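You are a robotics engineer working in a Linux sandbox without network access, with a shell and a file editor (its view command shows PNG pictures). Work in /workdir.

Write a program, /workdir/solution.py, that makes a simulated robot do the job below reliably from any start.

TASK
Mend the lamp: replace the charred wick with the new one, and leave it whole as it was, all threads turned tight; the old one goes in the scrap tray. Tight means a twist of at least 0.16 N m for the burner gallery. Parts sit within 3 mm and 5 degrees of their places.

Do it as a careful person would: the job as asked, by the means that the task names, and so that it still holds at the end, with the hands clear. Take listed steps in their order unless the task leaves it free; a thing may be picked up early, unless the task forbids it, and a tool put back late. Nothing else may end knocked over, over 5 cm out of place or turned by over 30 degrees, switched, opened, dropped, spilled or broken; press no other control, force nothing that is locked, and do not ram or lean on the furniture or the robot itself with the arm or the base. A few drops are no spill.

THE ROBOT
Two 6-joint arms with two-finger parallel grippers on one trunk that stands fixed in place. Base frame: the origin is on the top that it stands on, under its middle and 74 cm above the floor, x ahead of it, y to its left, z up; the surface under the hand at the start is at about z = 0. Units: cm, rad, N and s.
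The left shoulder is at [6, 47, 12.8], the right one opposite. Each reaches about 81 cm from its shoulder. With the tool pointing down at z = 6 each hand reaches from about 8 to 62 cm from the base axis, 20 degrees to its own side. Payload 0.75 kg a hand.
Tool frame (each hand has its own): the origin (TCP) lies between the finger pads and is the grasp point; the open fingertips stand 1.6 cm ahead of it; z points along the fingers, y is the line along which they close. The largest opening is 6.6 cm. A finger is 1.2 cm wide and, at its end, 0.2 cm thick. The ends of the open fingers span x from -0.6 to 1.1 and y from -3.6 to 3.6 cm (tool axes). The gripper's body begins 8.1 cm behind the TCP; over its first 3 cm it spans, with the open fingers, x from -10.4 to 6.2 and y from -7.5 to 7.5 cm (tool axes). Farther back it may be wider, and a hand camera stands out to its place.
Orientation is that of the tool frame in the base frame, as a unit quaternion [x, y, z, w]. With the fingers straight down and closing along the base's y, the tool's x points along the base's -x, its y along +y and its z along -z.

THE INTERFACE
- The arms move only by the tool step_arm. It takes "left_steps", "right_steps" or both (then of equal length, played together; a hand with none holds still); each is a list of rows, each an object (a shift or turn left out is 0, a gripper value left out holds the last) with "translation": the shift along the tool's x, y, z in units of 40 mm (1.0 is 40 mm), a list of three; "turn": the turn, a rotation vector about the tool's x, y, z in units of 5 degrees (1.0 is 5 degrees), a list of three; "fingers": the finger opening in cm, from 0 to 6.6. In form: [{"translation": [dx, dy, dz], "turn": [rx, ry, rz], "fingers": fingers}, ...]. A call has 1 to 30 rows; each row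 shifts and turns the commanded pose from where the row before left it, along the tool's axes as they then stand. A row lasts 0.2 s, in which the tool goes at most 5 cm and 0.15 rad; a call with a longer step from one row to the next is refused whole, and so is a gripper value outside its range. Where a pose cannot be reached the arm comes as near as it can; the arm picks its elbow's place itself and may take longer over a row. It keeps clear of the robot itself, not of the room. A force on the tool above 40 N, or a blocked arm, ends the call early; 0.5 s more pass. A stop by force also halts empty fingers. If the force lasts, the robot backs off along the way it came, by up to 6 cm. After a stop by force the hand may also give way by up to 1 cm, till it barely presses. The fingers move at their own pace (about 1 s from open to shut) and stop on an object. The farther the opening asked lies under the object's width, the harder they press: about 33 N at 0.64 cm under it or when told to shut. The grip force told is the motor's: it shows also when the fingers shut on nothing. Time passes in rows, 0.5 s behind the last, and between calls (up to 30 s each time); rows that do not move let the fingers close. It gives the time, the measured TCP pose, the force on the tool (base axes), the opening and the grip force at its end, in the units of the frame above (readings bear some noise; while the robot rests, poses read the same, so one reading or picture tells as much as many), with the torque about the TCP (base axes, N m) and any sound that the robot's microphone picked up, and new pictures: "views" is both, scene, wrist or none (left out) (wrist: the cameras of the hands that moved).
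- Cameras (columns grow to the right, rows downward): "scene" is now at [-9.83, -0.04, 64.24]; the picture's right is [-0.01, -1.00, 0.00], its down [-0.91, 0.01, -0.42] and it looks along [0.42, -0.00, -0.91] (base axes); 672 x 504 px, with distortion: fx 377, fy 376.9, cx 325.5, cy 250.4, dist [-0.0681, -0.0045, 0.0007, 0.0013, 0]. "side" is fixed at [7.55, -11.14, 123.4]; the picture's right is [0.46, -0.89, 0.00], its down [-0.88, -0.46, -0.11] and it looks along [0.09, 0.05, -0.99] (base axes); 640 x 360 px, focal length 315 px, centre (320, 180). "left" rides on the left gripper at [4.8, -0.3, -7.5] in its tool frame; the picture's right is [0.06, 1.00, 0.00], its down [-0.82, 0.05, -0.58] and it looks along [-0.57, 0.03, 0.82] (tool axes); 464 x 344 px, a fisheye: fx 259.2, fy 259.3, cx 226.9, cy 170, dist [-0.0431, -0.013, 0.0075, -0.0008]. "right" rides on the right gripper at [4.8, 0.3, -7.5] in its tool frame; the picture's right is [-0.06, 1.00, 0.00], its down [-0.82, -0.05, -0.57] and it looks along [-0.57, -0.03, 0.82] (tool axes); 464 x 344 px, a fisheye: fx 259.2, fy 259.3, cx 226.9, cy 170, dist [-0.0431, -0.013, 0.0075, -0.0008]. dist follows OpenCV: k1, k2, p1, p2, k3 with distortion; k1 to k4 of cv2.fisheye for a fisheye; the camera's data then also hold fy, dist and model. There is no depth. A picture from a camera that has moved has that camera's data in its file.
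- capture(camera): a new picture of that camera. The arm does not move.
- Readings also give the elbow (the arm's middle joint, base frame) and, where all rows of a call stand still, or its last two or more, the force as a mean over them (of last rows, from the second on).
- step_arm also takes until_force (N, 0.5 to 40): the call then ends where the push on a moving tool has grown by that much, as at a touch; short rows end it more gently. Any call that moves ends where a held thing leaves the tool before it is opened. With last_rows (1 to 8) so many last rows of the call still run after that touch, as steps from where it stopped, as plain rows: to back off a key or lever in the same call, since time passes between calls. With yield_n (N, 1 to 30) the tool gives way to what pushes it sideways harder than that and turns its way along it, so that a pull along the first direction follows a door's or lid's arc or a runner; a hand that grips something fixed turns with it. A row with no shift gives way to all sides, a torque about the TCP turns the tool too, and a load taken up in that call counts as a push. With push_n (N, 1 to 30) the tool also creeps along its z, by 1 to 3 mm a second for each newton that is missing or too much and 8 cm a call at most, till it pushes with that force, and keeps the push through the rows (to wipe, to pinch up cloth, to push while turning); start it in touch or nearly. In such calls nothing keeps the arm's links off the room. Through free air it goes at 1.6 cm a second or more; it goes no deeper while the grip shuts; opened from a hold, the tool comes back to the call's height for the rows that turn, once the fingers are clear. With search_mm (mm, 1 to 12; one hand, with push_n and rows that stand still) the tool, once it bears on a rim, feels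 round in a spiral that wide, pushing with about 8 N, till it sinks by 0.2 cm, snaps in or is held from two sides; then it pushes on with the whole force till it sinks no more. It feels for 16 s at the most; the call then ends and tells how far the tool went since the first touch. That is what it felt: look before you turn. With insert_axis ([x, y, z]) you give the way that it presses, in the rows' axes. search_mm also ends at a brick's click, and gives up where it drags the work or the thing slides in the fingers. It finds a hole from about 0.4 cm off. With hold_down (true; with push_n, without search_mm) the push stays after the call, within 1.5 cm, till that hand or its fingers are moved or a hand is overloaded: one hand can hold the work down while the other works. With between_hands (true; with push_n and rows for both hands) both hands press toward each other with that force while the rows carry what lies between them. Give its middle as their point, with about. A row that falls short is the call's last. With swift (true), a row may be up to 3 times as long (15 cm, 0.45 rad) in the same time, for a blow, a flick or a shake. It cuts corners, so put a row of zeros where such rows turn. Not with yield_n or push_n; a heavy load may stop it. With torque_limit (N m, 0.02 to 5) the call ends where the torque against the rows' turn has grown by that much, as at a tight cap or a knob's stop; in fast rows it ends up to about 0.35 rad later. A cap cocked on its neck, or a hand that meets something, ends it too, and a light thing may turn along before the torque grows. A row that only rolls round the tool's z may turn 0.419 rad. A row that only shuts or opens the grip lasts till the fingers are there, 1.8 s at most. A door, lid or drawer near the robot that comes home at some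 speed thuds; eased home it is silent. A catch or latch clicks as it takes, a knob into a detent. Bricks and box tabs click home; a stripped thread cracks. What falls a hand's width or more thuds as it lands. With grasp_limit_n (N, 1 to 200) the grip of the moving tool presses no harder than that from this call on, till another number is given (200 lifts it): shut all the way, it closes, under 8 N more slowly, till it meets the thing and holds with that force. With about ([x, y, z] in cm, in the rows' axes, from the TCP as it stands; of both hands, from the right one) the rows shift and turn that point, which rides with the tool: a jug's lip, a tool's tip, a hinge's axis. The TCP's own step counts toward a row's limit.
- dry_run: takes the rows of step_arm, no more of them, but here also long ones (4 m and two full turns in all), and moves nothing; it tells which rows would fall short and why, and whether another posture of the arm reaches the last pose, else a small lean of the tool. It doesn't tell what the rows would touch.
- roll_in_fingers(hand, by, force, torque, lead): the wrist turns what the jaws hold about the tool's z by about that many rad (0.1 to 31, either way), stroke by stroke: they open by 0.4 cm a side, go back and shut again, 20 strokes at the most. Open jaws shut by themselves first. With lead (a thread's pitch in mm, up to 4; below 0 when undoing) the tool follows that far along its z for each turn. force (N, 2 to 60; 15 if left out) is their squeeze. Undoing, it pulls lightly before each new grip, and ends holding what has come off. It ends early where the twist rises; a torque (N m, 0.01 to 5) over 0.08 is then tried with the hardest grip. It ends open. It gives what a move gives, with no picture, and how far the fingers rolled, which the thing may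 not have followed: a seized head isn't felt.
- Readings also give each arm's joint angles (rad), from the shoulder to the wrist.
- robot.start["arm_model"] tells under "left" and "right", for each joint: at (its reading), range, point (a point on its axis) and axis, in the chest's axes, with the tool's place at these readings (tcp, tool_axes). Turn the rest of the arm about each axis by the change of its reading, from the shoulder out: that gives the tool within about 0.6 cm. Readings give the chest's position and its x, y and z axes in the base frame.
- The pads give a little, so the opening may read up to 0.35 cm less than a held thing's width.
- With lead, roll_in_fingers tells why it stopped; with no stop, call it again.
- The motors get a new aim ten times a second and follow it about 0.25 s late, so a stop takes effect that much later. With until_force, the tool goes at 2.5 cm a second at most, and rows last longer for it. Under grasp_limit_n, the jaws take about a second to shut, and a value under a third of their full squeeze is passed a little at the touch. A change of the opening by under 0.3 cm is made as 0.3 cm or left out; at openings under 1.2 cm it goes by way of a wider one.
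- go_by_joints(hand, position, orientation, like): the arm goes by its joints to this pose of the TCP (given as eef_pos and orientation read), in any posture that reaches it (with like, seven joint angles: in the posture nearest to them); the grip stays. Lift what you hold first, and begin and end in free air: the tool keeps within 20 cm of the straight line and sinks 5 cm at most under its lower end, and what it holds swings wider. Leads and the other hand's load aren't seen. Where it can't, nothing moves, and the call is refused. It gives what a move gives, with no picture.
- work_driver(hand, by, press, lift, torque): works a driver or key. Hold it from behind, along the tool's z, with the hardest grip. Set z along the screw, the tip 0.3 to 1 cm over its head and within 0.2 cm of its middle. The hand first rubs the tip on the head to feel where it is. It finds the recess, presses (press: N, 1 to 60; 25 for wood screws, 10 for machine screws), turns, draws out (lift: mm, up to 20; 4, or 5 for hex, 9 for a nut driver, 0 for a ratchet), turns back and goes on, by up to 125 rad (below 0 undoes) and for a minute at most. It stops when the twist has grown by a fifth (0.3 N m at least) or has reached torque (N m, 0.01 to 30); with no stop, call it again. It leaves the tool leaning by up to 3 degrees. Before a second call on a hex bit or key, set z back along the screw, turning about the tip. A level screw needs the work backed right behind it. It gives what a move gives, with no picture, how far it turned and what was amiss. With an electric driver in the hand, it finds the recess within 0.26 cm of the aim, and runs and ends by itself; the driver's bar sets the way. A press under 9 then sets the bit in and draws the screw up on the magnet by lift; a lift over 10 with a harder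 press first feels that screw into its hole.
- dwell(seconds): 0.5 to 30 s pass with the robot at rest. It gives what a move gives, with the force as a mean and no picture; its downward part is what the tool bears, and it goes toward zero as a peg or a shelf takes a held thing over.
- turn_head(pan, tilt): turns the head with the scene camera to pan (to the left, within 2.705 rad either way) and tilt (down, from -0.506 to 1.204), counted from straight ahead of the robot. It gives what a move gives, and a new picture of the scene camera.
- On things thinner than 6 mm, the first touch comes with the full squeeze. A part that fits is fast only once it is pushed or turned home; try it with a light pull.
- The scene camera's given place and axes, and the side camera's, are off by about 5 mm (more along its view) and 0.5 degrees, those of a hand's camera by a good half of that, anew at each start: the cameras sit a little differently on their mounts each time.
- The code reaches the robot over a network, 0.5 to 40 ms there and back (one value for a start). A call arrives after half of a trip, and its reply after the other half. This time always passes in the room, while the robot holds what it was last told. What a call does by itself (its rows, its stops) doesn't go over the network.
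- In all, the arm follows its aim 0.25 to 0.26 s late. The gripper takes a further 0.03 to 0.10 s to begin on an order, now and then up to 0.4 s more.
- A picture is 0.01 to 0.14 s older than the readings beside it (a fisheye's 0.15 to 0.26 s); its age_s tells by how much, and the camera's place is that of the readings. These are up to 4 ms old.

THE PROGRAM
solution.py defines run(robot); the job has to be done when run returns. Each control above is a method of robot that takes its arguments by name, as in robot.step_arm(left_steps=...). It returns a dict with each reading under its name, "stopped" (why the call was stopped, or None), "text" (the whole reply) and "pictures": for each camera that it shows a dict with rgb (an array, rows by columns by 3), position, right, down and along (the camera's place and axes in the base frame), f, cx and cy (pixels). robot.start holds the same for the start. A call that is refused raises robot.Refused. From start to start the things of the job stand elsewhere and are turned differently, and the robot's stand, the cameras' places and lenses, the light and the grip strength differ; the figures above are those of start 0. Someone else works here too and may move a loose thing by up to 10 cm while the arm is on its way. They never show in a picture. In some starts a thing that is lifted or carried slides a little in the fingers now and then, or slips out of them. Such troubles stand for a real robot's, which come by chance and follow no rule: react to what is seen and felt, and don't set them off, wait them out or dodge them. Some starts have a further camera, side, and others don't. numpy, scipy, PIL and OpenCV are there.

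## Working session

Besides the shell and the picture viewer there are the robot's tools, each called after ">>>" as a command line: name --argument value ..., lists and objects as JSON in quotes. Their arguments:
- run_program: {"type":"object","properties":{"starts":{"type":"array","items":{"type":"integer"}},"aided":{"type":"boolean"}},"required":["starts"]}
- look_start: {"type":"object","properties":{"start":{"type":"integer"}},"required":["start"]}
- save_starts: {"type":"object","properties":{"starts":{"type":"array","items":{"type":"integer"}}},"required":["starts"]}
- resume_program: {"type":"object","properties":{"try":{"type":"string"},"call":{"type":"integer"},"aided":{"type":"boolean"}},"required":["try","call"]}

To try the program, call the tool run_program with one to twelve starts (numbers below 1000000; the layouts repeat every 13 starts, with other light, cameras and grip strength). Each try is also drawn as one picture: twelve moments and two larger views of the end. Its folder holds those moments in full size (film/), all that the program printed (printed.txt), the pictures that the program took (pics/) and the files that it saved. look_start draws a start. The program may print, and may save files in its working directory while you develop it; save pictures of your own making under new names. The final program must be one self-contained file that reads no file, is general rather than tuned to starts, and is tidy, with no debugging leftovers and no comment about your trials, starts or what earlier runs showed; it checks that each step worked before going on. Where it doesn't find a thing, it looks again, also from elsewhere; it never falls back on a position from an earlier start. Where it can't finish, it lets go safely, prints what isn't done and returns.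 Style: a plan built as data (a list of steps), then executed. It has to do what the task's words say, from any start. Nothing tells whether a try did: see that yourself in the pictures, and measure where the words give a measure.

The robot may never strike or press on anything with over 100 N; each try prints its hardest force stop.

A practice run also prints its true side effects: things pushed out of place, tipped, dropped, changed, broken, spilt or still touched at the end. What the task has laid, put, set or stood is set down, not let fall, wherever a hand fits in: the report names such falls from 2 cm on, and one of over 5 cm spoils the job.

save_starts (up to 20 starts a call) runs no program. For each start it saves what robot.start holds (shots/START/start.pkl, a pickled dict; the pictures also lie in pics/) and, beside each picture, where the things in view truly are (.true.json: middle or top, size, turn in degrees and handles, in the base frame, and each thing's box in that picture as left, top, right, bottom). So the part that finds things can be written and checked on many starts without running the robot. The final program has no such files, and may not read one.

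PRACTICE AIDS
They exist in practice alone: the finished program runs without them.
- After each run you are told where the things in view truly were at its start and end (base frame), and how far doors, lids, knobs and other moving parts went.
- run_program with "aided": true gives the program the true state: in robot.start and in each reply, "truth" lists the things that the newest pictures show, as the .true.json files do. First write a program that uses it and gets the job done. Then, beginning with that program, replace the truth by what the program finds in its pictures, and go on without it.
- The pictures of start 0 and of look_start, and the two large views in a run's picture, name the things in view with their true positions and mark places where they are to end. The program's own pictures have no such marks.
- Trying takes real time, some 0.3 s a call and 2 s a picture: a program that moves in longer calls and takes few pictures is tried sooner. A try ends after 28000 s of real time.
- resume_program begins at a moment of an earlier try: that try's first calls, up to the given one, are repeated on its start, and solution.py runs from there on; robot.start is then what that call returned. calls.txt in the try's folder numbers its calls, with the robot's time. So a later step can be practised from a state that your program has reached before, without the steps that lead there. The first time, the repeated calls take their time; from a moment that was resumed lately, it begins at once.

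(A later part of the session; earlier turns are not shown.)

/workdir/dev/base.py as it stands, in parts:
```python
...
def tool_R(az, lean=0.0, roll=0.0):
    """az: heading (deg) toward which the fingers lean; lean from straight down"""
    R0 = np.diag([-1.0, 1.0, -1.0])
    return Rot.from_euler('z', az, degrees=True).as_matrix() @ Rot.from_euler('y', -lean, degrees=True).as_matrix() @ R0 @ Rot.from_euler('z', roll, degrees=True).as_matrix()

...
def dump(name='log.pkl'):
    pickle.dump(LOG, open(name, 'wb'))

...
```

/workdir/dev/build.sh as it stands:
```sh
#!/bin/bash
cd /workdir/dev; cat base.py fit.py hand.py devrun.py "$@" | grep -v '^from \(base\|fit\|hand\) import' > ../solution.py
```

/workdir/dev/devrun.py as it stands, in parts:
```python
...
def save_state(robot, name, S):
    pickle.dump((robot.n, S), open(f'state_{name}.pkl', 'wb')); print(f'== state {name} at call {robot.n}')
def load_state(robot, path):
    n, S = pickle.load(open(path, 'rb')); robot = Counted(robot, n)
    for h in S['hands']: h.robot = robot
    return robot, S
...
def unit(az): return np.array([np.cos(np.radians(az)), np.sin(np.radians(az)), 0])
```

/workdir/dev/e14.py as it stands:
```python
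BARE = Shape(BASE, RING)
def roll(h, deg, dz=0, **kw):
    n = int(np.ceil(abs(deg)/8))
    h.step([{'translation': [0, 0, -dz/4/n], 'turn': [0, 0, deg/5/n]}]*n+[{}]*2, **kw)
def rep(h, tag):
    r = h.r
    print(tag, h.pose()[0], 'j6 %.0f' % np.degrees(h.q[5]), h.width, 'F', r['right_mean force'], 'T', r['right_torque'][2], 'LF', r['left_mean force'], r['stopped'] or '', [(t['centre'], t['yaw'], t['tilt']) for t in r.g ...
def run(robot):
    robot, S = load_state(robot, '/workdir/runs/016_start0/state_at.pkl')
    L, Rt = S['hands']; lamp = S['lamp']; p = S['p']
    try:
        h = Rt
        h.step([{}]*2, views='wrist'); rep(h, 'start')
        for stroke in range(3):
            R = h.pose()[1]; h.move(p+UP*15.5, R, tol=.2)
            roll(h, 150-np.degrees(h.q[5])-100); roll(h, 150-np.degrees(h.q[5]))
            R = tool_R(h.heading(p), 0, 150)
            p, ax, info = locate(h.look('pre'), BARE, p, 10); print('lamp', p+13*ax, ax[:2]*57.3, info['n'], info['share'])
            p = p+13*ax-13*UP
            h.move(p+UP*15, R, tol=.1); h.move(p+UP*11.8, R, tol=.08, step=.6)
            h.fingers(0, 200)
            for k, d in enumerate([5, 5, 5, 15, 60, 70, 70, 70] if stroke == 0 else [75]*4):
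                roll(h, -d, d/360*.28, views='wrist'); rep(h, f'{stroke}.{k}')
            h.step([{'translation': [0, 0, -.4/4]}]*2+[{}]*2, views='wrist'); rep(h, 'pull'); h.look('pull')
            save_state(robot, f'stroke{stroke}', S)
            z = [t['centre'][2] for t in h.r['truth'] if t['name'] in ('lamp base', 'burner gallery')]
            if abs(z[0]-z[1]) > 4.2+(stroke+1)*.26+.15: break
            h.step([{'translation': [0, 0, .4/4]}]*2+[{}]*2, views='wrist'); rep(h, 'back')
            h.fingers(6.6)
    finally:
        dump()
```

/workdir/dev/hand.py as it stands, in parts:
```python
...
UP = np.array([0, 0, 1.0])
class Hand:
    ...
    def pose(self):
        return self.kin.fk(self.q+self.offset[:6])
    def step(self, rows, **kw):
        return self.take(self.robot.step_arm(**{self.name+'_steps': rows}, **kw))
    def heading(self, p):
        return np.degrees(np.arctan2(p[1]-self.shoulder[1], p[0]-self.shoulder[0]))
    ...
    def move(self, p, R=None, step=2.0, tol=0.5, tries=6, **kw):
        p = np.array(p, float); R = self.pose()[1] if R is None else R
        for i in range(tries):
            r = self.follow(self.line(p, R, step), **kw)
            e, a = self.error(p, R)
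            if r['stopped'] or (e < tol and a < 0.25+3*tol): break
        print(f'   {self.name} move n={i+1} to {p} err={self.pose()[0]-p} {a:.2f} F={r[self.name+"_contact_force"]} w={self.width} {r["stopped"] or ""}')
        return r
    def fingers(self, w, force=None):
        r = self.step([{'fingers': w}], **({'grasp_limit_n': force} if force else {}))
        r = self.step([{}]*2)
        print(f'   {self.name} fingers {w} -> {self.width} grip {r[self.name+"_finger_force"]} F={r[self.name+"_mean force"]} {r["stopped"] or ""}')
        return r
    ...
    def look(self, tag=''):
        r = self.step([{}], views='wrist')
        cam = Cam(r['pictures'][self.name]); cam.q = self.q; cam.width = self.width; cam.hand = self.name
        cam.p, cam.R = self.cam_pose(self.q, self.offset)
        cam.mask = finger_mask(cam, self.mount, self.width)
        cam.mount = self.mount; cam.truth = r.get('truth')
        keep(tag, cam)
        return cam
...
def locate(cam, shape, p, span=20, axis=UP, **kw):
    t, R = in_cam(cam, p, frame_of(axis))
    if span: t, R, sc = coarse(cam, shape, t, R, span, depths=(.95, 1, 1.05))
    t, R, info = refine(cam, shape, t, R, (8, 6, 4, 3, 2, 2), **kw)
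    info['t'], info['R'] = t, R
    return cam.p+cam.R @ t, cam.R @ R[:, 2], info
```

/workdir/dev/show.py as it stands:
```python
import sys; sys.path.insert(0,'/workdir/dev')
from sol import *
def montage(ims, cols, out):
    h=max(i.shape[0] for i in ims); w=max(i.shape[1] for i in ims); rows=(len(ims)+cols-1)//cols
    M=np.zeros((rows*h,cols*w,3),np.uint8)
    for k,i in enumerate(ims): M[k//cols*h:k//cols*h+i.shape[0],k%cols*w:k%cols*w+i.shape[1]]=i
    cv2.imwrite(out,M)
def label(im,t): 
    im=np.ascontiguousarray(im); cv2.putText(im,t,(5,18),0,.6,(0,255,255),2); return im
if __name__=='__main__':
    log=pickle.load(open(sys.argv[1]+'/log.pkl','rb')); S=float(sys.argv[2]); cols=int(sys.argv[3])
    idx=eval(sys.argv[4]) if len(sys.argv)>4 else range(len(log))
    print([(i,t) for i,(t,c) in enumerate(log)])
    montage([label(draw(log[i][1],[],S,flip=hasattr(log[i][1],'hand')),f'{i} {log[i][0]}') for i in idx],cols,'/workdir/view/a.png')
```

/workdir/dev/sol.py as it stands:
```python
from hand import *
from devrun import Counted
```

>>> resume_program --try "016_start0" --call 231 --aided true

```text
start 0: the program ran to its end; ended at 437 s after 79 calls; force stops 0; side effects: ol font is still touched; picture: runs/017_start0/film.png
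truly, at the start (base frame, cm): lamp base middle [17.8, -1.2, 7.0], turned -109.0 degrees; new wick middle [1.2, -15.1, 1.8], turned -102.0 degrees; lamp chimney middle [17.8, -1.2, 17.9], turned -109.0 degrees; lamp shade middle [17.8, -1.2, 17.3], turned -109.0 degrees; flame spreader middle [17.8, -1.2, 13.9], turned -109.0 degrees; scrap top [10.9, -23.5, 0.4], turned -89.0 degrees; leaflet middle [38.3, -39.1, 13.3], turned -102.0 degrees; scrap tray middle [10.9, -23.5, 1.1], turned -89.0 degrees
truly, at the end (base frame, cm): lamp base middle [17.4, -2.6, 7.0], turned -119.0 degrees; new wick middle [1.2, -15.1, 1.8], turned -102.0 degrees; lamp chimney middle [32.0, 15.7, 6.8], turned -85.0 degrees; lamp shade middle [32.1, 31.9, 4.1], turned -63.0 degrees; burner gallery middle [17.4, -2.6, 11.7], turned 64.0 degrees; flame spreader middle [35.9, -2.8, 1.7], turned -113.0 degrees; charred wick middle [17.4, -2.7, 12.2], turned -119.0 degrees; scrap top [10.9, -23.5, 0.4], turned -89.0 degrees; wooden holder middle [14.5, 20.0, 0.8], turned -121.0 degrees; scrap tray middle [10.9, -23.5, 1.1], turned -89.0 degrees; leaflet middle [38.3, -39.1, 13.3], turned -102.0 degrees
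rs 0 -> 5.49 grip 33.1 F=[3.09, 12.47, 2.18] 
1.0 [17.68 -1.79 11.64] j6 76 5.47 F [0.36, -0.43, -4.88] T -0.1 LF [-0.97, 1.93, 8.97]  [([17.8, -1.7, 7.0], -112.0, 0), ([17.8, -1.7, 11.4], -98.0, 0)]
1.1 [17.74 -1.83 11.69] j6 1 5.47 F [1.46, 5.56, -3.19] T -0.09 LF [-0.96, 1.8, 8.99]  [([17.8, -1.7, 7.0], -112.0, 0), ([17.8, -1.7, 11.5], -24.0, 0)]
1.2 [17.76 -1.74 11.79] j6 -74 5.46 F [2.38, 6.8, -4.73] T -0.14 LF [-0.92, 1.29, 8.78]  [([17.8, -1.7, 7.0], -112.0, 0), ([17.8, -1.7, 11.5], 51.0, 0)]
1.3 [17.77 -1.69 11.79] j6 -149 5.46 F [1.24, 4.04, -6.71] T -0.11 LF [-0.5, 1.02, 8.27]  [([17.8, -1.7, 7.0], -112.0, 0), ([17.8, -1.7, 11.5], 126.0, 0)]
pull [17.47 -2.07 11.88] j6 -149 5.46 F [-1.84, -9.29, -16.09] T -0.06 LF [-0.34, -0.13, 6.63]  [([17.5, -2.2, 7.0], -116.0, 0), ([17.5, -2.2, 11.6], 126.0, 0)]
== state stroke1 at call 280
back [17.5  -2.09 11.82] j6 -150 5.46 F [1.18, 4.65, -0.14] T -0.05 LF [-0.37, 0.47, 7.63]  [([17.5, -2.2, 7.0], -116.0, 0), ([17.5, -2.2, 11.6], 126.0, 0)]
   right fingers 6.6 -> 6.55 grip 0.1 F=[0.04, 0.68, -3.46] 
   right move n=2 to [17.74 -1.76 15.49] err=[-0.18  0.03 -0.06] 0.23 F=[4.3, 14.4, 1.6] w=6.55 
lamp [17.42 -2.17 13.06] [0.2  0.14] 175 0.9308510638297872
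   right move n=5 to [17.42 -2.17 15.06] err=[ 0.07 -0.03  0.04] 0.25 F=[0.6, 7.0, 4.1] w=6.55 
   right move n=6 to [17.42 -2.17 11.86] err=[ 0.03  0.02 -0.04] 0.04 F=[0.5, 6.8, 1.4] w=6.55 
   right fingers 0 -> 5.47 grip 32.7 F=[1.27, 10.09, 0.05] 
2.0 [17.39 -2.25 11.77] j6 76 5.47 F [-0.3, 4.38, 0.5] T -0.12 LF [-0.71, 0.2, 6.89]  [([17.5, -2.2, 7.0], -116.0, 0), ([17.5, -2.2, 11.6], -160.0, 0)]
2.1 [17.44 -2.27 11.8 ] j6 1 5.47 F [-1.82, -5.41, -6.44] T -0.11 LF [-0.19, 0.23, 7.07]  [([17.5, -2.2, 7.0], -116.0, 0), ([17.5, -2.2, 11.6], -85.0, 0)]
2.2 [17.49 -2.24 11.8 ] j6 -74 5.47 F [-0.5, 2.22, -4.38] T -0.14 LF [-0.04, -0.1, 6.55]  [([17.5, -2.2, 7.0], -116.0, 0), ([17.5, -2.2, 11.7], -10.0, 0)]
2.3 [17.46 -2.14 11.86] j6 -148 5.46 F [1.23, 9.37, -3.0] T -0.18 LF [-0.35, -0.58, 6.62]  [([17.5, -2.2, 7.0], -116.0, 0), ([17.5, -2.2, 11.7], 64.0, 0)]
pull [17.37 -2.49 11.92] j6 -149 5.46 F [-0.53, -2.41, -13.35] T -0.01 LF [0.21, -1.26, 5.62]  [([17.4, -2.6, 7.0], -118.0, 0), ([17.4, -2.6, 11.7], 64.0, 0)]
== state stroke2 at call 307
back [17.36 -2.53 11.92] j6 -149 5.46 F [-0.72, -0.85, -1.85] T -0.07 LF [0.0, -0.96, 5.89]  [([17.4, -2.6, 7.0], -119.0, 0), ([17.4, -2.6, 11.7], 64.0, 0)]
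   right fingers 6.6 -> 6.55 grip 0.0 F=[-0.38, 1.7, -2.17]
```

```bash
cd /workdir && cat runs/017_start0/printed.txt | cut -c1-250 | head -52
```

```text
start [17.58 -1.67 11.64] j6 1 6.58 F [2.41, 10.07, -0.82] T 0.11 LF [-1.1, 2.55, 9.55]  [([17.8, -1.7, 7.0], -112.0, 0), ([17.8, -1.7, 11.2], -112.0, 0)]
   right move n=1 to [17.63 -1.67 15.49] err=[-0.09  0.02 -0.14] 0.55 F=[-1.0, -0.3, -5.1] w=6.58 
lamp [17.7  -1.72 12.98] [0.26 0.01] 180 0.9424083769633508
   right move n=6 to [17.7  -1.72 14.98] err=[-0.12 -0.11  0.  ] 0.66 F=[-0.3, -0.9, -5.2] w=6.58 
   right move n=2 to [17.7  -1.72 11.78] err=[ 0.06 -0.04 -0.03] 0.30 F=[-2.9, -11.8, -2.9] w=6.58 
   right fingers 0 -> 5.55 grip 32.7 F=[-2.05, -7.96, 0.13] 
0.0 [17.71 -1.71 11.81] j6 146 5.55 F [-2.17, -10.04, -0.03] T -0.38 LF [-0.85, 2.63, 9.56]  [([17.8, -1.7, 7.0], -112.0, 0), ([17.8, -1.7, 11.2], -107.0, 0)]
0.1 [17.7  -1.75 11.81] j6 141 5.55 F [-2.57, -11.65, -0.18] T -0.33 LF [-0.99, 2.59, 9.57]  [([17.8, -1.7, 7.0], -112.0, 0), ([17.8, -1.7, 11.2], -103.0, 0)]
0.2 [17.7  -1.75 11.81] j6 136 5.55 F [-1.14, -4.81, 1.39] T -0.32 LF [-0.9, 2.55, 9.17]  [([17.8, -1.7, 7.0], -112.0, 0), ([17.8, -1.7, 11.2], -97.0, 0)]
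0.3 [17.7  -1.75 11.81] j6 120 5.55 F [-0.54, -4.4, 1.2] T -0.17 LF [-1.25, 2.17, 9.42]  [([17.8, -1.7, 7.0], -112.0, 0), ([17.8, -1.7, 11.2], -82.0, 0)]
0.4 [17.72 -1.7  11.87] j6 61 5.55 F [-1.4, -7.67, 0.53] T -0.15 LF [-0.87, 2.44, 9.39]  [([17.8, -1.7, 7.0], -112.0, 0), ([17.8, -1.7, 11.3], -22.0, 0)]
0.5 [17.72 -1.67 11.83] j6 -10 5.55 F [-1.34, -7.18, -0.06] T -0.12 LF [-1.09, 2.34, 9.15]  [([17.8, -1.7, 7.0], -112.0, 0), ([17.8, -1.7, 11.3], 48.0, 0)]
0.6 [17.72 -1.65 11.89] j6 -80 5.55 F [-1.27, -8.18, -1.11] T -0.14 LF [-0.97, 2.69, 9.18]  [([17.8, -1.7, 7.0], -112.0, 0), ([17.8, -1.7, 11.3], 118.0, 0)]
0.7 [17.71 -1.7  11.98] j6 -149 5.55 F [0.15, -0.84, 0.31] T -0.15 LF [-0.85, 2.54, 9.16]  [([17.8, -1.7, 7.0], -112.0, 0), ([17.8, -1.7, 11.4], -172.0, 0)]
pull [17.7  -1.74 11.89] j6 -149 5.55 F [-0.05, -5.26, -9.37] T -0.06 LF [-0.67, 1.76, 8.68]  [([17.8, -1.7, 7.0], -112.0, 0), ([17.8, -1.7, 11.4], -172.0, 0)]
== state stroke0 at call 256
back [17.7  -1.71 11.92] j6 -149 5.55 F [-0.75, -6.2, -0.2] T -0.05 LF [-0.83, 1.96, 8.8]  [([17.8, -1.7, 7.0], -112.0, 0), ([17.8, -1.7, 11.4], -172.0, 0)]
   right fingers 6.6 -> 6.55 grip 0.1 F=[0.59, 0.91, -0.1] 
   right move n=2 to [17.7  -1.72 15.48] err=[0.13 0.1  0.09] 0.65 F=[-0.8, -0.4, -5.9] w=6.55 
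lamp [17.74 -1.76 12.99] [0.23 0.13] 186 0.9489795918367347
   right move n=2 to [17.74 -1.76 14.99] err=[ 0.05 -0.01  0.07] 0.41 F=[-2.6, -11.6, -3.3] w=6.55 
   right move n=6 to [17.74 -1.76 11.79] err=[ 0.05  0.13 -0.14] 0.42 F=[3.3, 8.3, -1.1] w=6.55 
   right fingers 0 -> 5.49 grip 33.1 F=[3.09, 12.47, 2.18] 
1.0 [17.68 -1.79 11.64] j6 76 5.47 F [0.36, -0.43, -4.88] T -0.1 LF [-0.97, 1.93, 8.97]  [([17.8, -1.7, 7.0], -112.0, 0), ([17.8, -1.7, 11.4], -98.0, 0)]
1.1 [17.74 -1.83 11.69] j6 1 5.47 F [1.46, 5.56, -3.19] T -0.09 LF [-0.96, 1.8, 8.99]  [([17.8, -1.7, 7.0], -112.0, 0), ([17.8, -1.7, 11.5], -24.0, 0)]
1.2 [17.76 -1.74 11.79] j6 -74 5.46 F [2.38, 6.8, -4.73] T -0.14 LF [-0.92, 1.29, 8.78]  [([17.8, -1.7, 7.0], -112.0, 0), ([17.8, -1.7, 11.5], 51.0, 0)]
1.3 [17.77 -1.69 11.79] j6 -149 5.46 F [1.24, 4.04, -6.71] T -0.11 LF [-0.5, 1.02, 8.27]  [([17.8, -1.7, 7.0], -112.0, 0), ([17.8, -1.7, 11.5], 126.0, 0)]
pull [17.47 -2.07 11.88] j6 -149 5.46 F [-1.84, -9.29, -16.09] T -0.06 LF [-0.34, -0.13, 6.63]  [([17.5, -2.2, 7.0], -116.0, 0), ([17.5, -2.2, 11.6], 126.0, 0)]
== state stroke1 at call 280
back [17.5  -2.09 11.82] j6 -150 5.46 F [1.18, 4.65, -0.14] T -0.05 LF [-0.37, 0.47, 7.63]  [([17.5, -2.2, 7.0], -116.0, 0), ([17.5, -2.2, 11.6], 126.0, 0)]
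   right fingers 6.6 -> 6.55 grip 0.1 F=[0.04, 0.68, -3.46] 
   right move n=2 to [17.74 -1.76 15.49] err=[-0.18  0.03 -0.06] 0.23 F=[4.3, 14.4, 1.6] w=6.55 
lamp [17.42 -2.17 13.06] [0.2  0.14] 175 0.9308510638297872
   right move n=5 to [17.42 -2.17 15.06] err=[ 0.07 -0.03  0.04] 0.25 F=[0.6, 7.0, 4.1] w=6.55 
   right move n=6 to [17.42 -2.17 11.86] err=[ 0.03  0.02 -0.04] 0.04 F=[0.5, 6.8, 1.4] w=6.55 
   right fingers 0 -> 5.47 grip 32.7 F=[1.27, 10.09, 0.05] 
2.0 [17.39 -2.25 11.77] j6 76 5.47 F [-0.3, 4.38, 0.5] T -0.12 LF [-0.71, 0.2, 6.89]  [([17.5, -2.2, 7.0], -116.0, 0), ([17.5, -2.2, 11.6], -160.0, 0)]
2.1 [17.44 -2.27 11.8 ] j6 1 5.47 F [-1.82, -5.41, -6.44] T -0.11 LF [-0.19, 0.23, 7.07]  [([17.5, -2.2, 7.0], -116.0, 0), ([17.5, -2.2, 11.6], -85.0, 0)]
2.2 [17.49 -2.24 11.8 ] j6 -74 5.47 F [-0.5, 2.22, -4.38] T -0.14 LF [-0.04, -0.1, 6.55]  [([17.5, -2.2, 7.0], -116.0, 0), ([17.5, -2.2, 11.7], -10.0, 0)]
2.3 [17.46 -2.14 11.86] j6 -148 5.46 F [1.23, 9.37, -3.0] T -0.18 LF [-0.35, -0.58, 6.62]  [([17.5, -2.2, 7.0], -116.0, 0), ([17.5, -2.2, 11.7], 64.0, 0)]
pull [17.37 -2.49 11.92] j6 -149 5.46 F [-0.53, -2.41, -13.35] T -0.01 LF [0.21, -1.26, 5.62]  [([17.4, -2.6, 7.0], -118.0, 0), ([17.4, -2.6, 11.7], 64.0, 0)]
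== state stroke2 at call 307
back [17.36 -2.53 11.92] j6 -149 5.46 F [-0.72, -0.85, -1.85] T -0.07 LF [0.0, -0.96, 5.89]  [([17.4, -2.6, 7.0], -119.0, 0), ([17.4, -2.6, 11.7], 64.0, 0)]
   right fingers 6.6 -> 6.55 grip 0.0 F=[-0.38, 1.7, -2.17] 
```

```bash
cd /workdir && python3 - <<'EOF'
s=open('dev/e14.py').read()
s=s[:s.index('def run')]
open('dev/u14.py','w').write(s)
open('dev/e15.py','w').write('''
def run(robot):
    robot, S = load_state(robot, '/workdir/runs/017_start0/state_stroke2.pkl')
    L, Rt = S['hands']; lamp = S['lamp']; p = np.array([17.4, -2.6, 0])
    try:
        h = Rt; off = False
        h.step([{'translation': [0, 0, .4/4]}]*2+[{}]*2); h.fingers(6.6)
        for stroke in range(4):
            R = h.pose()[1]; h.move(p+UP*16, R, tol=.2)
            roll(h, 150-np.degrees(h.q[5])-100); roll(h, 150-np.degrees(h.q[5]))
            R = tool_R(h.heading(p), 0, 150)
            p, ax, info = locate(h.look('pre'), BARE, p, 10); print('lamp', p+13*ax, ax[:2]*57.3, info['n'], info['share'])
            p = p+13*ax-13*UP
            h.move(p+UP*15, R, tol=.1); h.move(p+UP*12.0, R, tol=.08, step=.6)
            h.fingers(0, 200)
            h.step([{'translation': [0, 0, -.25/4]}]*2+[{}]*2, views='wrist'); rep(h, 'pull')
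            for k, d in enumerate([30]*10):
                roll(h, -d, d/360*.3, views='wrist'); rep(h, f'{900+stroke*300+k*30+30}')
            z0 = h.pose()[0][2]
            h.step([{'translation': [0, 0, -.2/4]}]*2+[{}]*2, views='wrist'); rep(h, 'pull')
            if h.pose()[0][2]-z0 > .25: break
            h.step([{'translation': [0, 0, .4/4]}]*2+[{}]*2); h.fingers(6.6)
        save_state(robot, 'free', S); S['p'] = p
        for z in (13.5, 15, 18):
            h.move(p+UP*z, h.pose()[1], tol=.15, step=.5); h.look('lift'); rep(h, 'lift')
        roll(h, 150)
        save_state(robot, 'lifted', S)
        spot = np.array([31., -14, 0]); R = tool_R(h.heading(spot), 0)
        h.move(spot+UP*18, R); h.move(spot+UP*4, R, tol=.2); h.look('over'); h.move(spot+UP*2.2, R, tol=.15, step=.5); h.fingers(6.6); h.look('down'); rep(h, 'down')
        for back, z, lean in [(0, 8, 0), (4, 7, 10), (6, 6, 25)]:
            h.move(spot+UP*z-back*unit(h.heading(spot)), tool_R(h.heading(spot), lean), tries=1); h.look('gallery')
        h.move(spot+UP*20, R)
        az = h.heading(p); u = unit(az)
        for back, z, lean in [(11, 13, 35), (10, 17, 30), (5, 18, 10), (0, 17, 0), (0, 17, 20)]:
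            if back == 11: h.move(p-u*14+UP*20, tool_R(az, 20), tries=1)
            h.move(p-u*back+UP*z, tool_R(az, lean), tries=1); cam = h.look('wick')
        save_state(robot, 'wick', S)
    finally:
        dump()
''')
EOF
dev/build.sh u14.py e15.py
```

```text
(no output)
```

>>> resume_program --try "017_start0" --call 307 --aided true

```text
start 0: the program ran to its end; ended at 691 s after 180 calls; force stops 0; side effects: ol font is still touched; picture: runs/018_start0/film.png
truly, at the start (base frame, cm): lamp base middle [17.8, -1.2, 7.0], turned -109.0 degrees; new wick middle [1.2, -15.1, 1.8], turned -102.0 degrees; lamp chimney middle [17.8, -1.2, 17.9], turned -109.0 degrees; lamp shade middle [17.8, -1.2, 17.3], turned -109.0 degrees; flame spreader middle [17.8, -1.2, 13.9], turned -109.0 degrees; scrap top [10.9, -23.5, 0.4], turned -89.0 degrees; leaflet middle [38.3, -39.1, 13.3], turned -102.0 degrees; scrap tray middle [10.9, -23.5, 1.1], turned -89.0 degrees
truly, at the end (base frame, cm): lamp base middle [17.4, -2.7, 7.0], turned -118.0 degrees; new wick middle [1.2, -15.1, 1.8], turned -102.0 degrees; lamp chimney middle [32.0, 15.7, 6.8], turned -85.0 degrees; lamp shade middle [32.1, 31.9, 4.1], turned -63.0 degrees; burner gallery middle [17.4, -2.7, 11.8], turned -179.0 degrees; flame spreader middle [35.9, -2.8, 1.7], turned -113.0 degrees; charred wick middle [17.4, -2.6, 12.2], turned -78.0 degrees; scrap top [10.9, -23.5, 0.4], turned -89.0 degrees; wooden holder middle [14.5, 20.0, 0.8], turned -121.0 degrees; scrap tray middle [10.9, -23.5, 1.1], turned -89.0 degrees; leaflet middle [38.4, -39.2, 13.3], turned -102.0 degrees
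.44 F [-0.41, -1.08, -6.93] T -0.08 LF [-0.11, 0.22, 5.19]  [([17.4, -2.7, 7.0], -118.0, 0), ([17.4, -2.9, 12.8], -180.0, 3)]
   right fingers 6.6 -> 6.6 grip 0.1 F=[2.16, 9.21, 1.56] 
== state free at call 447
   right move n=2 to [17.28 -2.66 13.45] err=[ 0.01  0.06 -0.06] 0.06 F=[0.1, 3.8, -3.9] w=6.6 
lift [17.3  -2.58 13.43] j6 -150 6.6 F [-0.65, 2.48, -3.64] T -0.09 LF [-0.29, 0.33, 5.51]  [([17.4, -2.7, 7.0], -118.0, 0), ([17.4, -2.7, 11.8], -179.0, 0)]
   right move n=3 to [17.28 -2.66 14.95] err=[0.02 0.1  0.06] 0.49 F=[-0.4, 1.4, 4.0] w=6.6 
lift [17.3  -2.57 15.02] j6 -150 6.6 F [0.02, 1.93, 4.3] T -0.09 LF [-0.33, 0.36, 5.19]  [([17.4, -2.7, 7.0], -118.0, 0), ([17.4, -2.7, 11.8], -179.0, 0)]
   right move n=2 to [17.28 -2.66 17.95] err=[-0.03  0.06 -0.  ] 0.22 F=[2.6, 11.9, 1.7] w=6.6 
lift [17.24 -2.65 17.89] j6 -150 6.6 F [2.47, 11.82, 1.77] T 0.06 LF [-0.01, 0.18, 5.46]  [([17.4, -2.7, 7.0], -118.0, 0), ([17.4, -2.7, 11.8], -179.0, 0)]
== state lifted at call 458
   right move n=1 to [ 31. -14.  18.] err=[-0.1   0.13  0.1 ] 0.90 F=[5.0, 8.4, 1.3] w=6.6 
   right move n=2 to [ 31. -14.   4.] err=[-0.1   0.07 -0.01] 0.39 F=[-6.0, -8.8, 0.6] w=6.6 
   right move n=4 to [ 31.  -14.    2.2] err=[ 0.07 -0.04 -0.09] 0.24 F=[-0.6, -0.3, -3.5] w=6.58 
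   right fingers 6.6 -> 6.58 grip 0.1 F=[-0.71, 0.43, -3.37] 
down [ 31.12 -14.03   2.13] j6 1 6.6 F [-0.36, 0.56, -3.72] T 0.01 LF [-0.12, 0.44, 5.62]  [([17.4, -2.7, 7.0], -118.0, 0), ([17.4, -2.7, 11.8], -179.0, 0)]
   right move n=1 to [ 31. -14.   8.] err=[-0.06  0.05 -0.26] 0.58 F=[-1.1, -0.2, -5.6] w=6.6 
   right move n=1 to [ 28.59 -17.19   7.  ] err=[ 0.09 -0.12  0.3 ] 0.59 F=[4.4, 8.6, -1.5] w=6.6 
   right move n=1 to [ 27.38 -18.78   6.  ] err=[-0.18  0.09  0.1 ] 0.89 F=[3.0, 7.7, -1.6] w=6.6 
   right move n=1 to [ 31. -14.  20.] err=[ 0.41 -0.17 -0.06] 0.52 F=[-5.6, -10.4, -5.0] w=6.6 
   right move n=1 to [ 13.83 -16.23  19.95] err=[-0.49 -0.05 -0.01] 0.48 F=[3.5, 7.9, 3.7] w=6.6 
   right move n=1 to [ 14.57 -13.32  12.95] err=[0.   0.1  0.08] 0.30 F=[-2.4, 1.8, 4.6] w=6.6 
   right move n=1 to [ 14.82 -12.35  16.95] err=[-0.06 -0.06 -0.26] 0.45 F=[-2.2, -7.6, -3.7] w=6.6 
   right move n=1 to [16.05 -7.51 17.95] err=[ 0.34 -0.01 -0.14] 0.68 F=[-1.4, -9.3, -3.6] w=6.6 
   right move n=1 to [17.28 -2.66 16.95] err=[-0.26 -0.13  0.05] 0.64 F=[-3.0, -11.8, -4.0] w=6.6 
   right move n=1 to [17.28 -2.66 16.95] err=[ 0.2  -0.01 -0.26] 1.02 F=[2.5, 11.6, 0.9] w=6.6 
== state wick at call 487
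```

```bash
cd /workdir && cat runs/018_start0/printed.txt | grep -v "right move" | cut -c1-220 | sed 's/LF \[[^]]*\]//' | head -60;  python3 dev/show.py runs/018_start0 1.0 4 "range(-13,0)"
```

```text
   right fingers 6.6 -> 6.55 grip 0.1 F=[0.12, 1.81, -1.95] 
lamp [17.28 -2.59 12.98] [0.12 0.3 ] 172 0.9347826086956522
   right fingers 0 -> 5.5 grip 32.8 F=[0.3, 4.28, -0.02] 
pull [17.27 -2.5  12.08] j6 151 5.5 F [0.62, 3.33, -6.16] T -0.06   [([17.4, -2.6, 7.0], -119.0, 0), ([17.4, -2.6, 11.7], 64.0, 0)]
930 [17.18 -2.52 12.14] j6 121 5.5 F [-0.74, -1.97, -7.54] T -0.08   [([17.4, -2.6, 7.0], -119.0, 0), ([17.4, -2.6, 11.7], 94.0, 0)]
960 [17.16 -2.62 12.14] j6 91 5.5 F [-0.73, 0.39, -6.74] T -0.11   [([17.4, -2.6, 7.0], -119.0, 0), ([17.4, -2.6, 11.7], 124.0, 0)]
990 [17.14 -2.7  12.14] j6 61 5.5 F [0.55, 2.82, -3.02] T -0.14   [([17.4, -2.6, 7.0], -119.0, 0), ([17.4, -2.6, 11.8], 154.0, 0)]
1020 [17.22 -2.77 12.14] j6 31 5.5 F [-0.45, 0.27, -4.27] T -0.1   [([17.4, -2.6, 7.0], -119.0, 0), ([17.4, -2.6, 11.8], -176.0, 0)]
1050 [17.34 -2.8  12.14] j6 1 5.5 F [0.82, 3.59, -3.4] T -0.12   [([17.4, -2.6, 7.0], -119.0, 0), ([17.4, -2.6, 11.8], -146.0, 0)]
1080 [17.42 -2.81 12.42] j6 -29 5.5 F [0.49, 0.21, -5.32] T -0.14   [([17.4, -2.6, 7.0], -119.0, 0), ([17.5, -2.6, 12.1], -117.0, 0)]
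1110 [17.45 -2.69 12.79] j6 -59 5.5 F [1.19, 4.07, -3.68] T -0.1   [([17.4, -2.6, 7.0], -119.0, 0), ([17.4, -2.5, 12.4], -86.0, 1)]
1140 [17.46 -2.63 12.9 ] j6 -89 5.5 F [-0.17, -0.85, -3.73] T -0.07   [([17.4, -2.6, 7.0], -119.0, 0), ([17.4, -2.6, 12.5], -56.0, 1)]
1170 [17.48 -2.63 12.9 ] j6 -119 5.5 F [0.43, 0.12, -3.67] T -0.11   [([17.4, -2.6, 7.0], -119.0, 0), ([17.4, -2.7, 12.5], -26.0, 1)]
1200 [17.45 -2.67 12.95] j6 -149 5.5 F [0.88, 4.63, -3.41] T -0.08   [([17.4, -2.6, 7.0], -119.0, 0), ([17.4, -2.8, 12.6], 4.0, 1)]
pull [17.38 -2.76 13.16] j6 -149 5.5 F [-0.29, -2.34, -6.15] T -0.12   [([17.4, -2.6, 7.0], -119.0, 0), ([17.3, -2.9, 12.8], 4.0, 1)]
   right fingers 6.6 -> 6.6 grip 0.0 F=[1.82, 7.42, 1.73] 
lamp [17.33 -2.65 12.99] [0.27 0.26] 172 0.91005291005291
   right fingers 0 -> 5.5 grip 33.0 F=[-1.25, -4.25, -0.16] 
pull [17.27 -2.52 12.14] j6 150 5.5 F [0.06, -1.47, -2.58] T 0.03   [([17.4, -2.6, 7.0], -118.0, 0), ([17.4, -2.7, 11.8], -4.0, 0)]
1230 [17.2  -2.58 12.17] j6 121 5.5 F [-0.37, -0.26, -0.93] T -0.09   [([17.4, -2.6, 7.0], -118.0, 0), ([17.4, -2.7, 11.9], 26.0, 0)]
1260 [17.14 -2.67 12.17] j6 91 5.5 F [-0.27, 0.53, -0.24] T -0.1   [([17.4, -2.6, 7.0], -118.0, 0), ([17.4, -2.7, 11.9], 56.0, 0)]
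1290 [17.18 -2.66 12.23] j6 61 5.5 F [0.41, 2.31, -0.03] T -0.11   [([17.4, -2.6, 7.0], -118.0, 0), ([17.4, -2.7, 11.9], 86.0, 1)]
1320 [17.17 -2.72 12.23] j6 30 5.5 F [-1.5, -5.11, -0.53] T -0.05   [([17.4, -2.6, 7.0], -118.0, 0), ([17.4, -2.6, 12.0], 116.0, 1)]
1350 [17.29 -2.79 12.23] j6 1 5.5 F [0.57, 3.4, 0.41] T -0.12   [([17.4, -2.6, 7.0], -118.0, 0), ([17.4, -2.6, 12.0], 146.0, 1)]
1380 [17.35 -2.8  12.32] j6 -30 5.5 F [-1.06, -4.07, -0.34] T -0.05   [([17.4, -2.6, 7.0], -118.0, 0), ([17.4, -2.6, 12.0], 176.0, 1)]
1410 [17.45 -2.76 12.32] j6 -59 5.5 F [1.3, 3.56, 0.17] T -0.08   [([17.4, -2.6, 7.0], -118.0, 0), ([17.4, -2.6, 12.0], -154.0, 1)]
1440 [17.45 -2.73 12.38] j6 -89 5.5 F [0.27, -1.2, -2.45] T -0.12   [([17.4, -2.6, 7.0], -118.0, 0), ([17.4, -2.7, 12.0], -124.0, 1)]
1470 [17.44 -2.76 12.44] j6 -120 5.5 F [0.18, -1.04, -3.47] T -0.11   [([17.4, -2.6, 7.0], -118.0, 0), ([17.4, -2.8, 12.1], -94.0, 1)]
1500 [17.44 -2.78 12.47] j6 -150 5.5 F [-0.38, -2.42, -3.55] T -0.05   [([17.4, -2.6, 7.0], -118.0, 0), ([17.4, -2.9, 12.2], -64.0, 1)]
pull [17.43 -2.81 12.58] j6 -150 5.5 F [0.57, 0.56, -4.89] T -0.04   [([17.4, -2.6, 7.0], -118.0, 0), ([17.4, -2.9, 12.3], -64.0, 1)]
   right fingers 6.6 -> 6.6 grip 0.1 F=[1.83, 9.3, 1.78] 
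lamp [17.35 -2.67 13.02] [0.17 0.19] 175 0.9358288770053476
   right fingers 0 -> 5.5 grip 33.3 F=[-0.9, -2.88, 0.14] 
pull [17.28 -2.64 12.46] j6 151 5.5 F [-1.19, -5.49, -3.92] T -0.02   [([17.4, -2.6, 7.0], -118.0, 0), ([17.4, -2.8, 12.0], -63.0, 0)]
1530 [17.29 -2.62 12.49] j6 120 5.5 F [-0.35, -0.75, -2.79] T -0.12   [([17.4, -2.6, 7.0], -118.0, 0), ([17.4, -2.7, 12.1], -33.0, 0)]
1560 [17.28 -2.64 12.55] j6 90 5.5 F [-0.94, 0.77, -3.41] T -0.14   [([17.4, -2.6, 7.0], -118.0, 0), ([17.4, -2.7, 12.1], -3.0, 0)]
1590 [17.32 -2.66 12.7 ] j6 60 5.5 F [-1.38, -2.38, -2.91] T -0.11   [([17.4, -2.6, 7.0], -118.0, 0), ([17.5, -2.6, 12.2], 27.0, 0)]
1620 [17.29 -2.61 12.7 ] j6 30 5.5 F [-0.68, 0.19, -2.78] T -0.09   [([17.4, -2.6, 7.0], -118.0, 0), ([17.5, -2.5, 12.2], 57.0, 1)]
1650 [17.34 -2.66 12.7 ] j6 1 5.5 F [0.67, 3.91, -2.7] T -0.1   [([17.4, -2.6, 7.0], -118.0, 0), ([17.5, -2.5, 12.2], 86.0, 1)]
1680 [17.39 -2.62 12.84] j6 -29 5.5 F [-0.29, -0.1, -2.19] T -0.09   [([17.4, -2.6, 7.0], -118.0, 0), ([17.4, -2.5, 12.4], 116.0, 1)]
1710 [17.36 -2.57 12.85] j6 -60 5.5 F [0.68, 4.74, -1.37] T -0.12   [([17.4, -2.6, 7.0], -118.0, 0), ([17.4, -2.5, 12.4], 147.0, 1)]
1740 [17.42 -2.63 12.84] j6 -89 5.5 F [0.57, 3.93, -1.95] T -0.06   [([17.4, -2.6, 7.0], -118.0, 0), ([17.4, -2.6, 12.4], 177.0, 1)]
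1770 [17.39 -2.58 12.94] j6 -120 5.5 F [0.63, 4.56, -1.58] T -0.09   [([17.4, -2.6, 7.0], -118.0, 0), ([17.3, -2.6, 12.4], -153.0, 1)]
1800 [17.33 -2.57 12.94] j6 -149 5.5 F [0.97, 6.01, -1.28] T -0.09   [([17.4, -2.6, 7.0], -118.0, 0), ([17.3, -2.7, 12.5], -123.0, 1)]
pull [17.3  -2.7  12.94] j6 -150 5.5 F [0.37, 2.66, -4.16] T -0.11   [([17.4, -2.6, 7.0], -118.0, 0), ([17.3, -2.8, 12.5], -123.0, 1)]
   right fingers 6.6 -> 6.6 grip 0.0 F=[1.95, 9.17, 1.8] 
lamp [17.28 -2.66 12.95] [0.1 0.3] 184 0.9246231155778895
   right fingers 0 -> 5.47 grip 32.9 F=[0.99, 6.41, -0.27] 
pull [17.33 -2.6  11.9 ] j6 151 5.47 F [0.08, 3.27, -5.15] T -0.05   [([17.4, -2.7, 7.0], -118.0, 0), ([17.4, -2.7, 11.9], -122.0, 0)]
1830 [17.23 -2.7  12.08] j6 120 5.47 F [-0.34, 1.86, -6.8] T -0.03   [([17.4, -2.7, 7.0], -118.0, 0), ([17.4, -2.8, 12.1], -92.0, 0)]
1860 [17.27 -2.84 12.14] j6 91 5.47 F [0.28, 5.27, -3.21] T -0.11   [([17.4, -2.7, 7.0], -118.0, 0), ([17.4, -2.8, 12.2], -63.0, 1)]
1890 [17.32 -2.89 12.23] j6 61 5.47 F [0.76, 3.73, -3.14] T -0.07   [([17.4, -2.7, 7.0], -118.0, 0), ([17.4, -2.8, 12.2], -33.0, 1)]
1920 [17.29 -2.87 12.23] j6 30 5.44 F [0.36, 1.79, -3.04] T -0.15   [([17.4, -2.7, 7.0], -118.0, 0), ([17.4, -2.8, 12.3], 0.0, 2)]
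1950 [17.4  -2.72 12.29] j6 1 5.44 F [1.01, 6.91, -1.56] T -0.1   [([17.4, -2.7, 7.0], -118.0, 0), ([17.5, -2.7, 12.4], 30.0, 3)]
1980 [17.36 -2.89 12.38] j6 -30 5.44 F [-0.13, 1.06, -4.12] T -0.15   [([17.4, -2.7, 7.0], -118.0, 0), ([17.4, -2.8, 12.4], 60.0, 3)]
2010 [17.37 -2.83 12.38] j6 -60 5.44 F [1.23, 5.45, -2.35] T -0.11   [([17.4, -2.7, 7.0], -118.0, 0), ([17.4, -2.8, 12.4], 90.0, 3)]
2040 [17.41 -2.86 12.42] j6 -90 5.44 F [1.08, 5.14, -2.77] T -0.1   [([17.4, -2.7, 7.0], -118.0, 0), ([17.4, -2.8, 12.5], 120.0, 3)]
2070 [17.37 -2.84 12.48] j6 -119 5.44 F [-0.59, -1.77, -5.27] T -0.08   [([17.4, -2.7, 7.0], -118.0, 0), ([17.4, -2.9, 12.5], 150.0, 3)]
2100 [17.37 -2.85 12.48] j6 -150 5.44 F [0.44, 1.95, -2.77] T -0.09   [([17.4, -2.7, 7.0], -118.0, 0), ([17.4, -2.9, 12.6], -180.0, 3)]
pull [17.33 -2.84 12.69] j6 -150 5.44 F [-0.41, -1.08, -6.93] T -0.08   [([17.4, -2.7, 7.0], -118.0, 0), ([17.4, -2.9, 12.8], -180.0, 3)]
[(0, 'pre'), (1, 'pre'), (2, 'pre'), (3, 'pre'), (4, 'lift'), (5, 'lift'), (6, 'lift'), (7, 'over'), (8, 'down'), (9, 'gallery'), (10, 'gallery'), (11, 'gallery'), (12, 'wick'), (13, 'wick'), (14, 'wick'), (15, 'wick'), (16, 'wick')]
```

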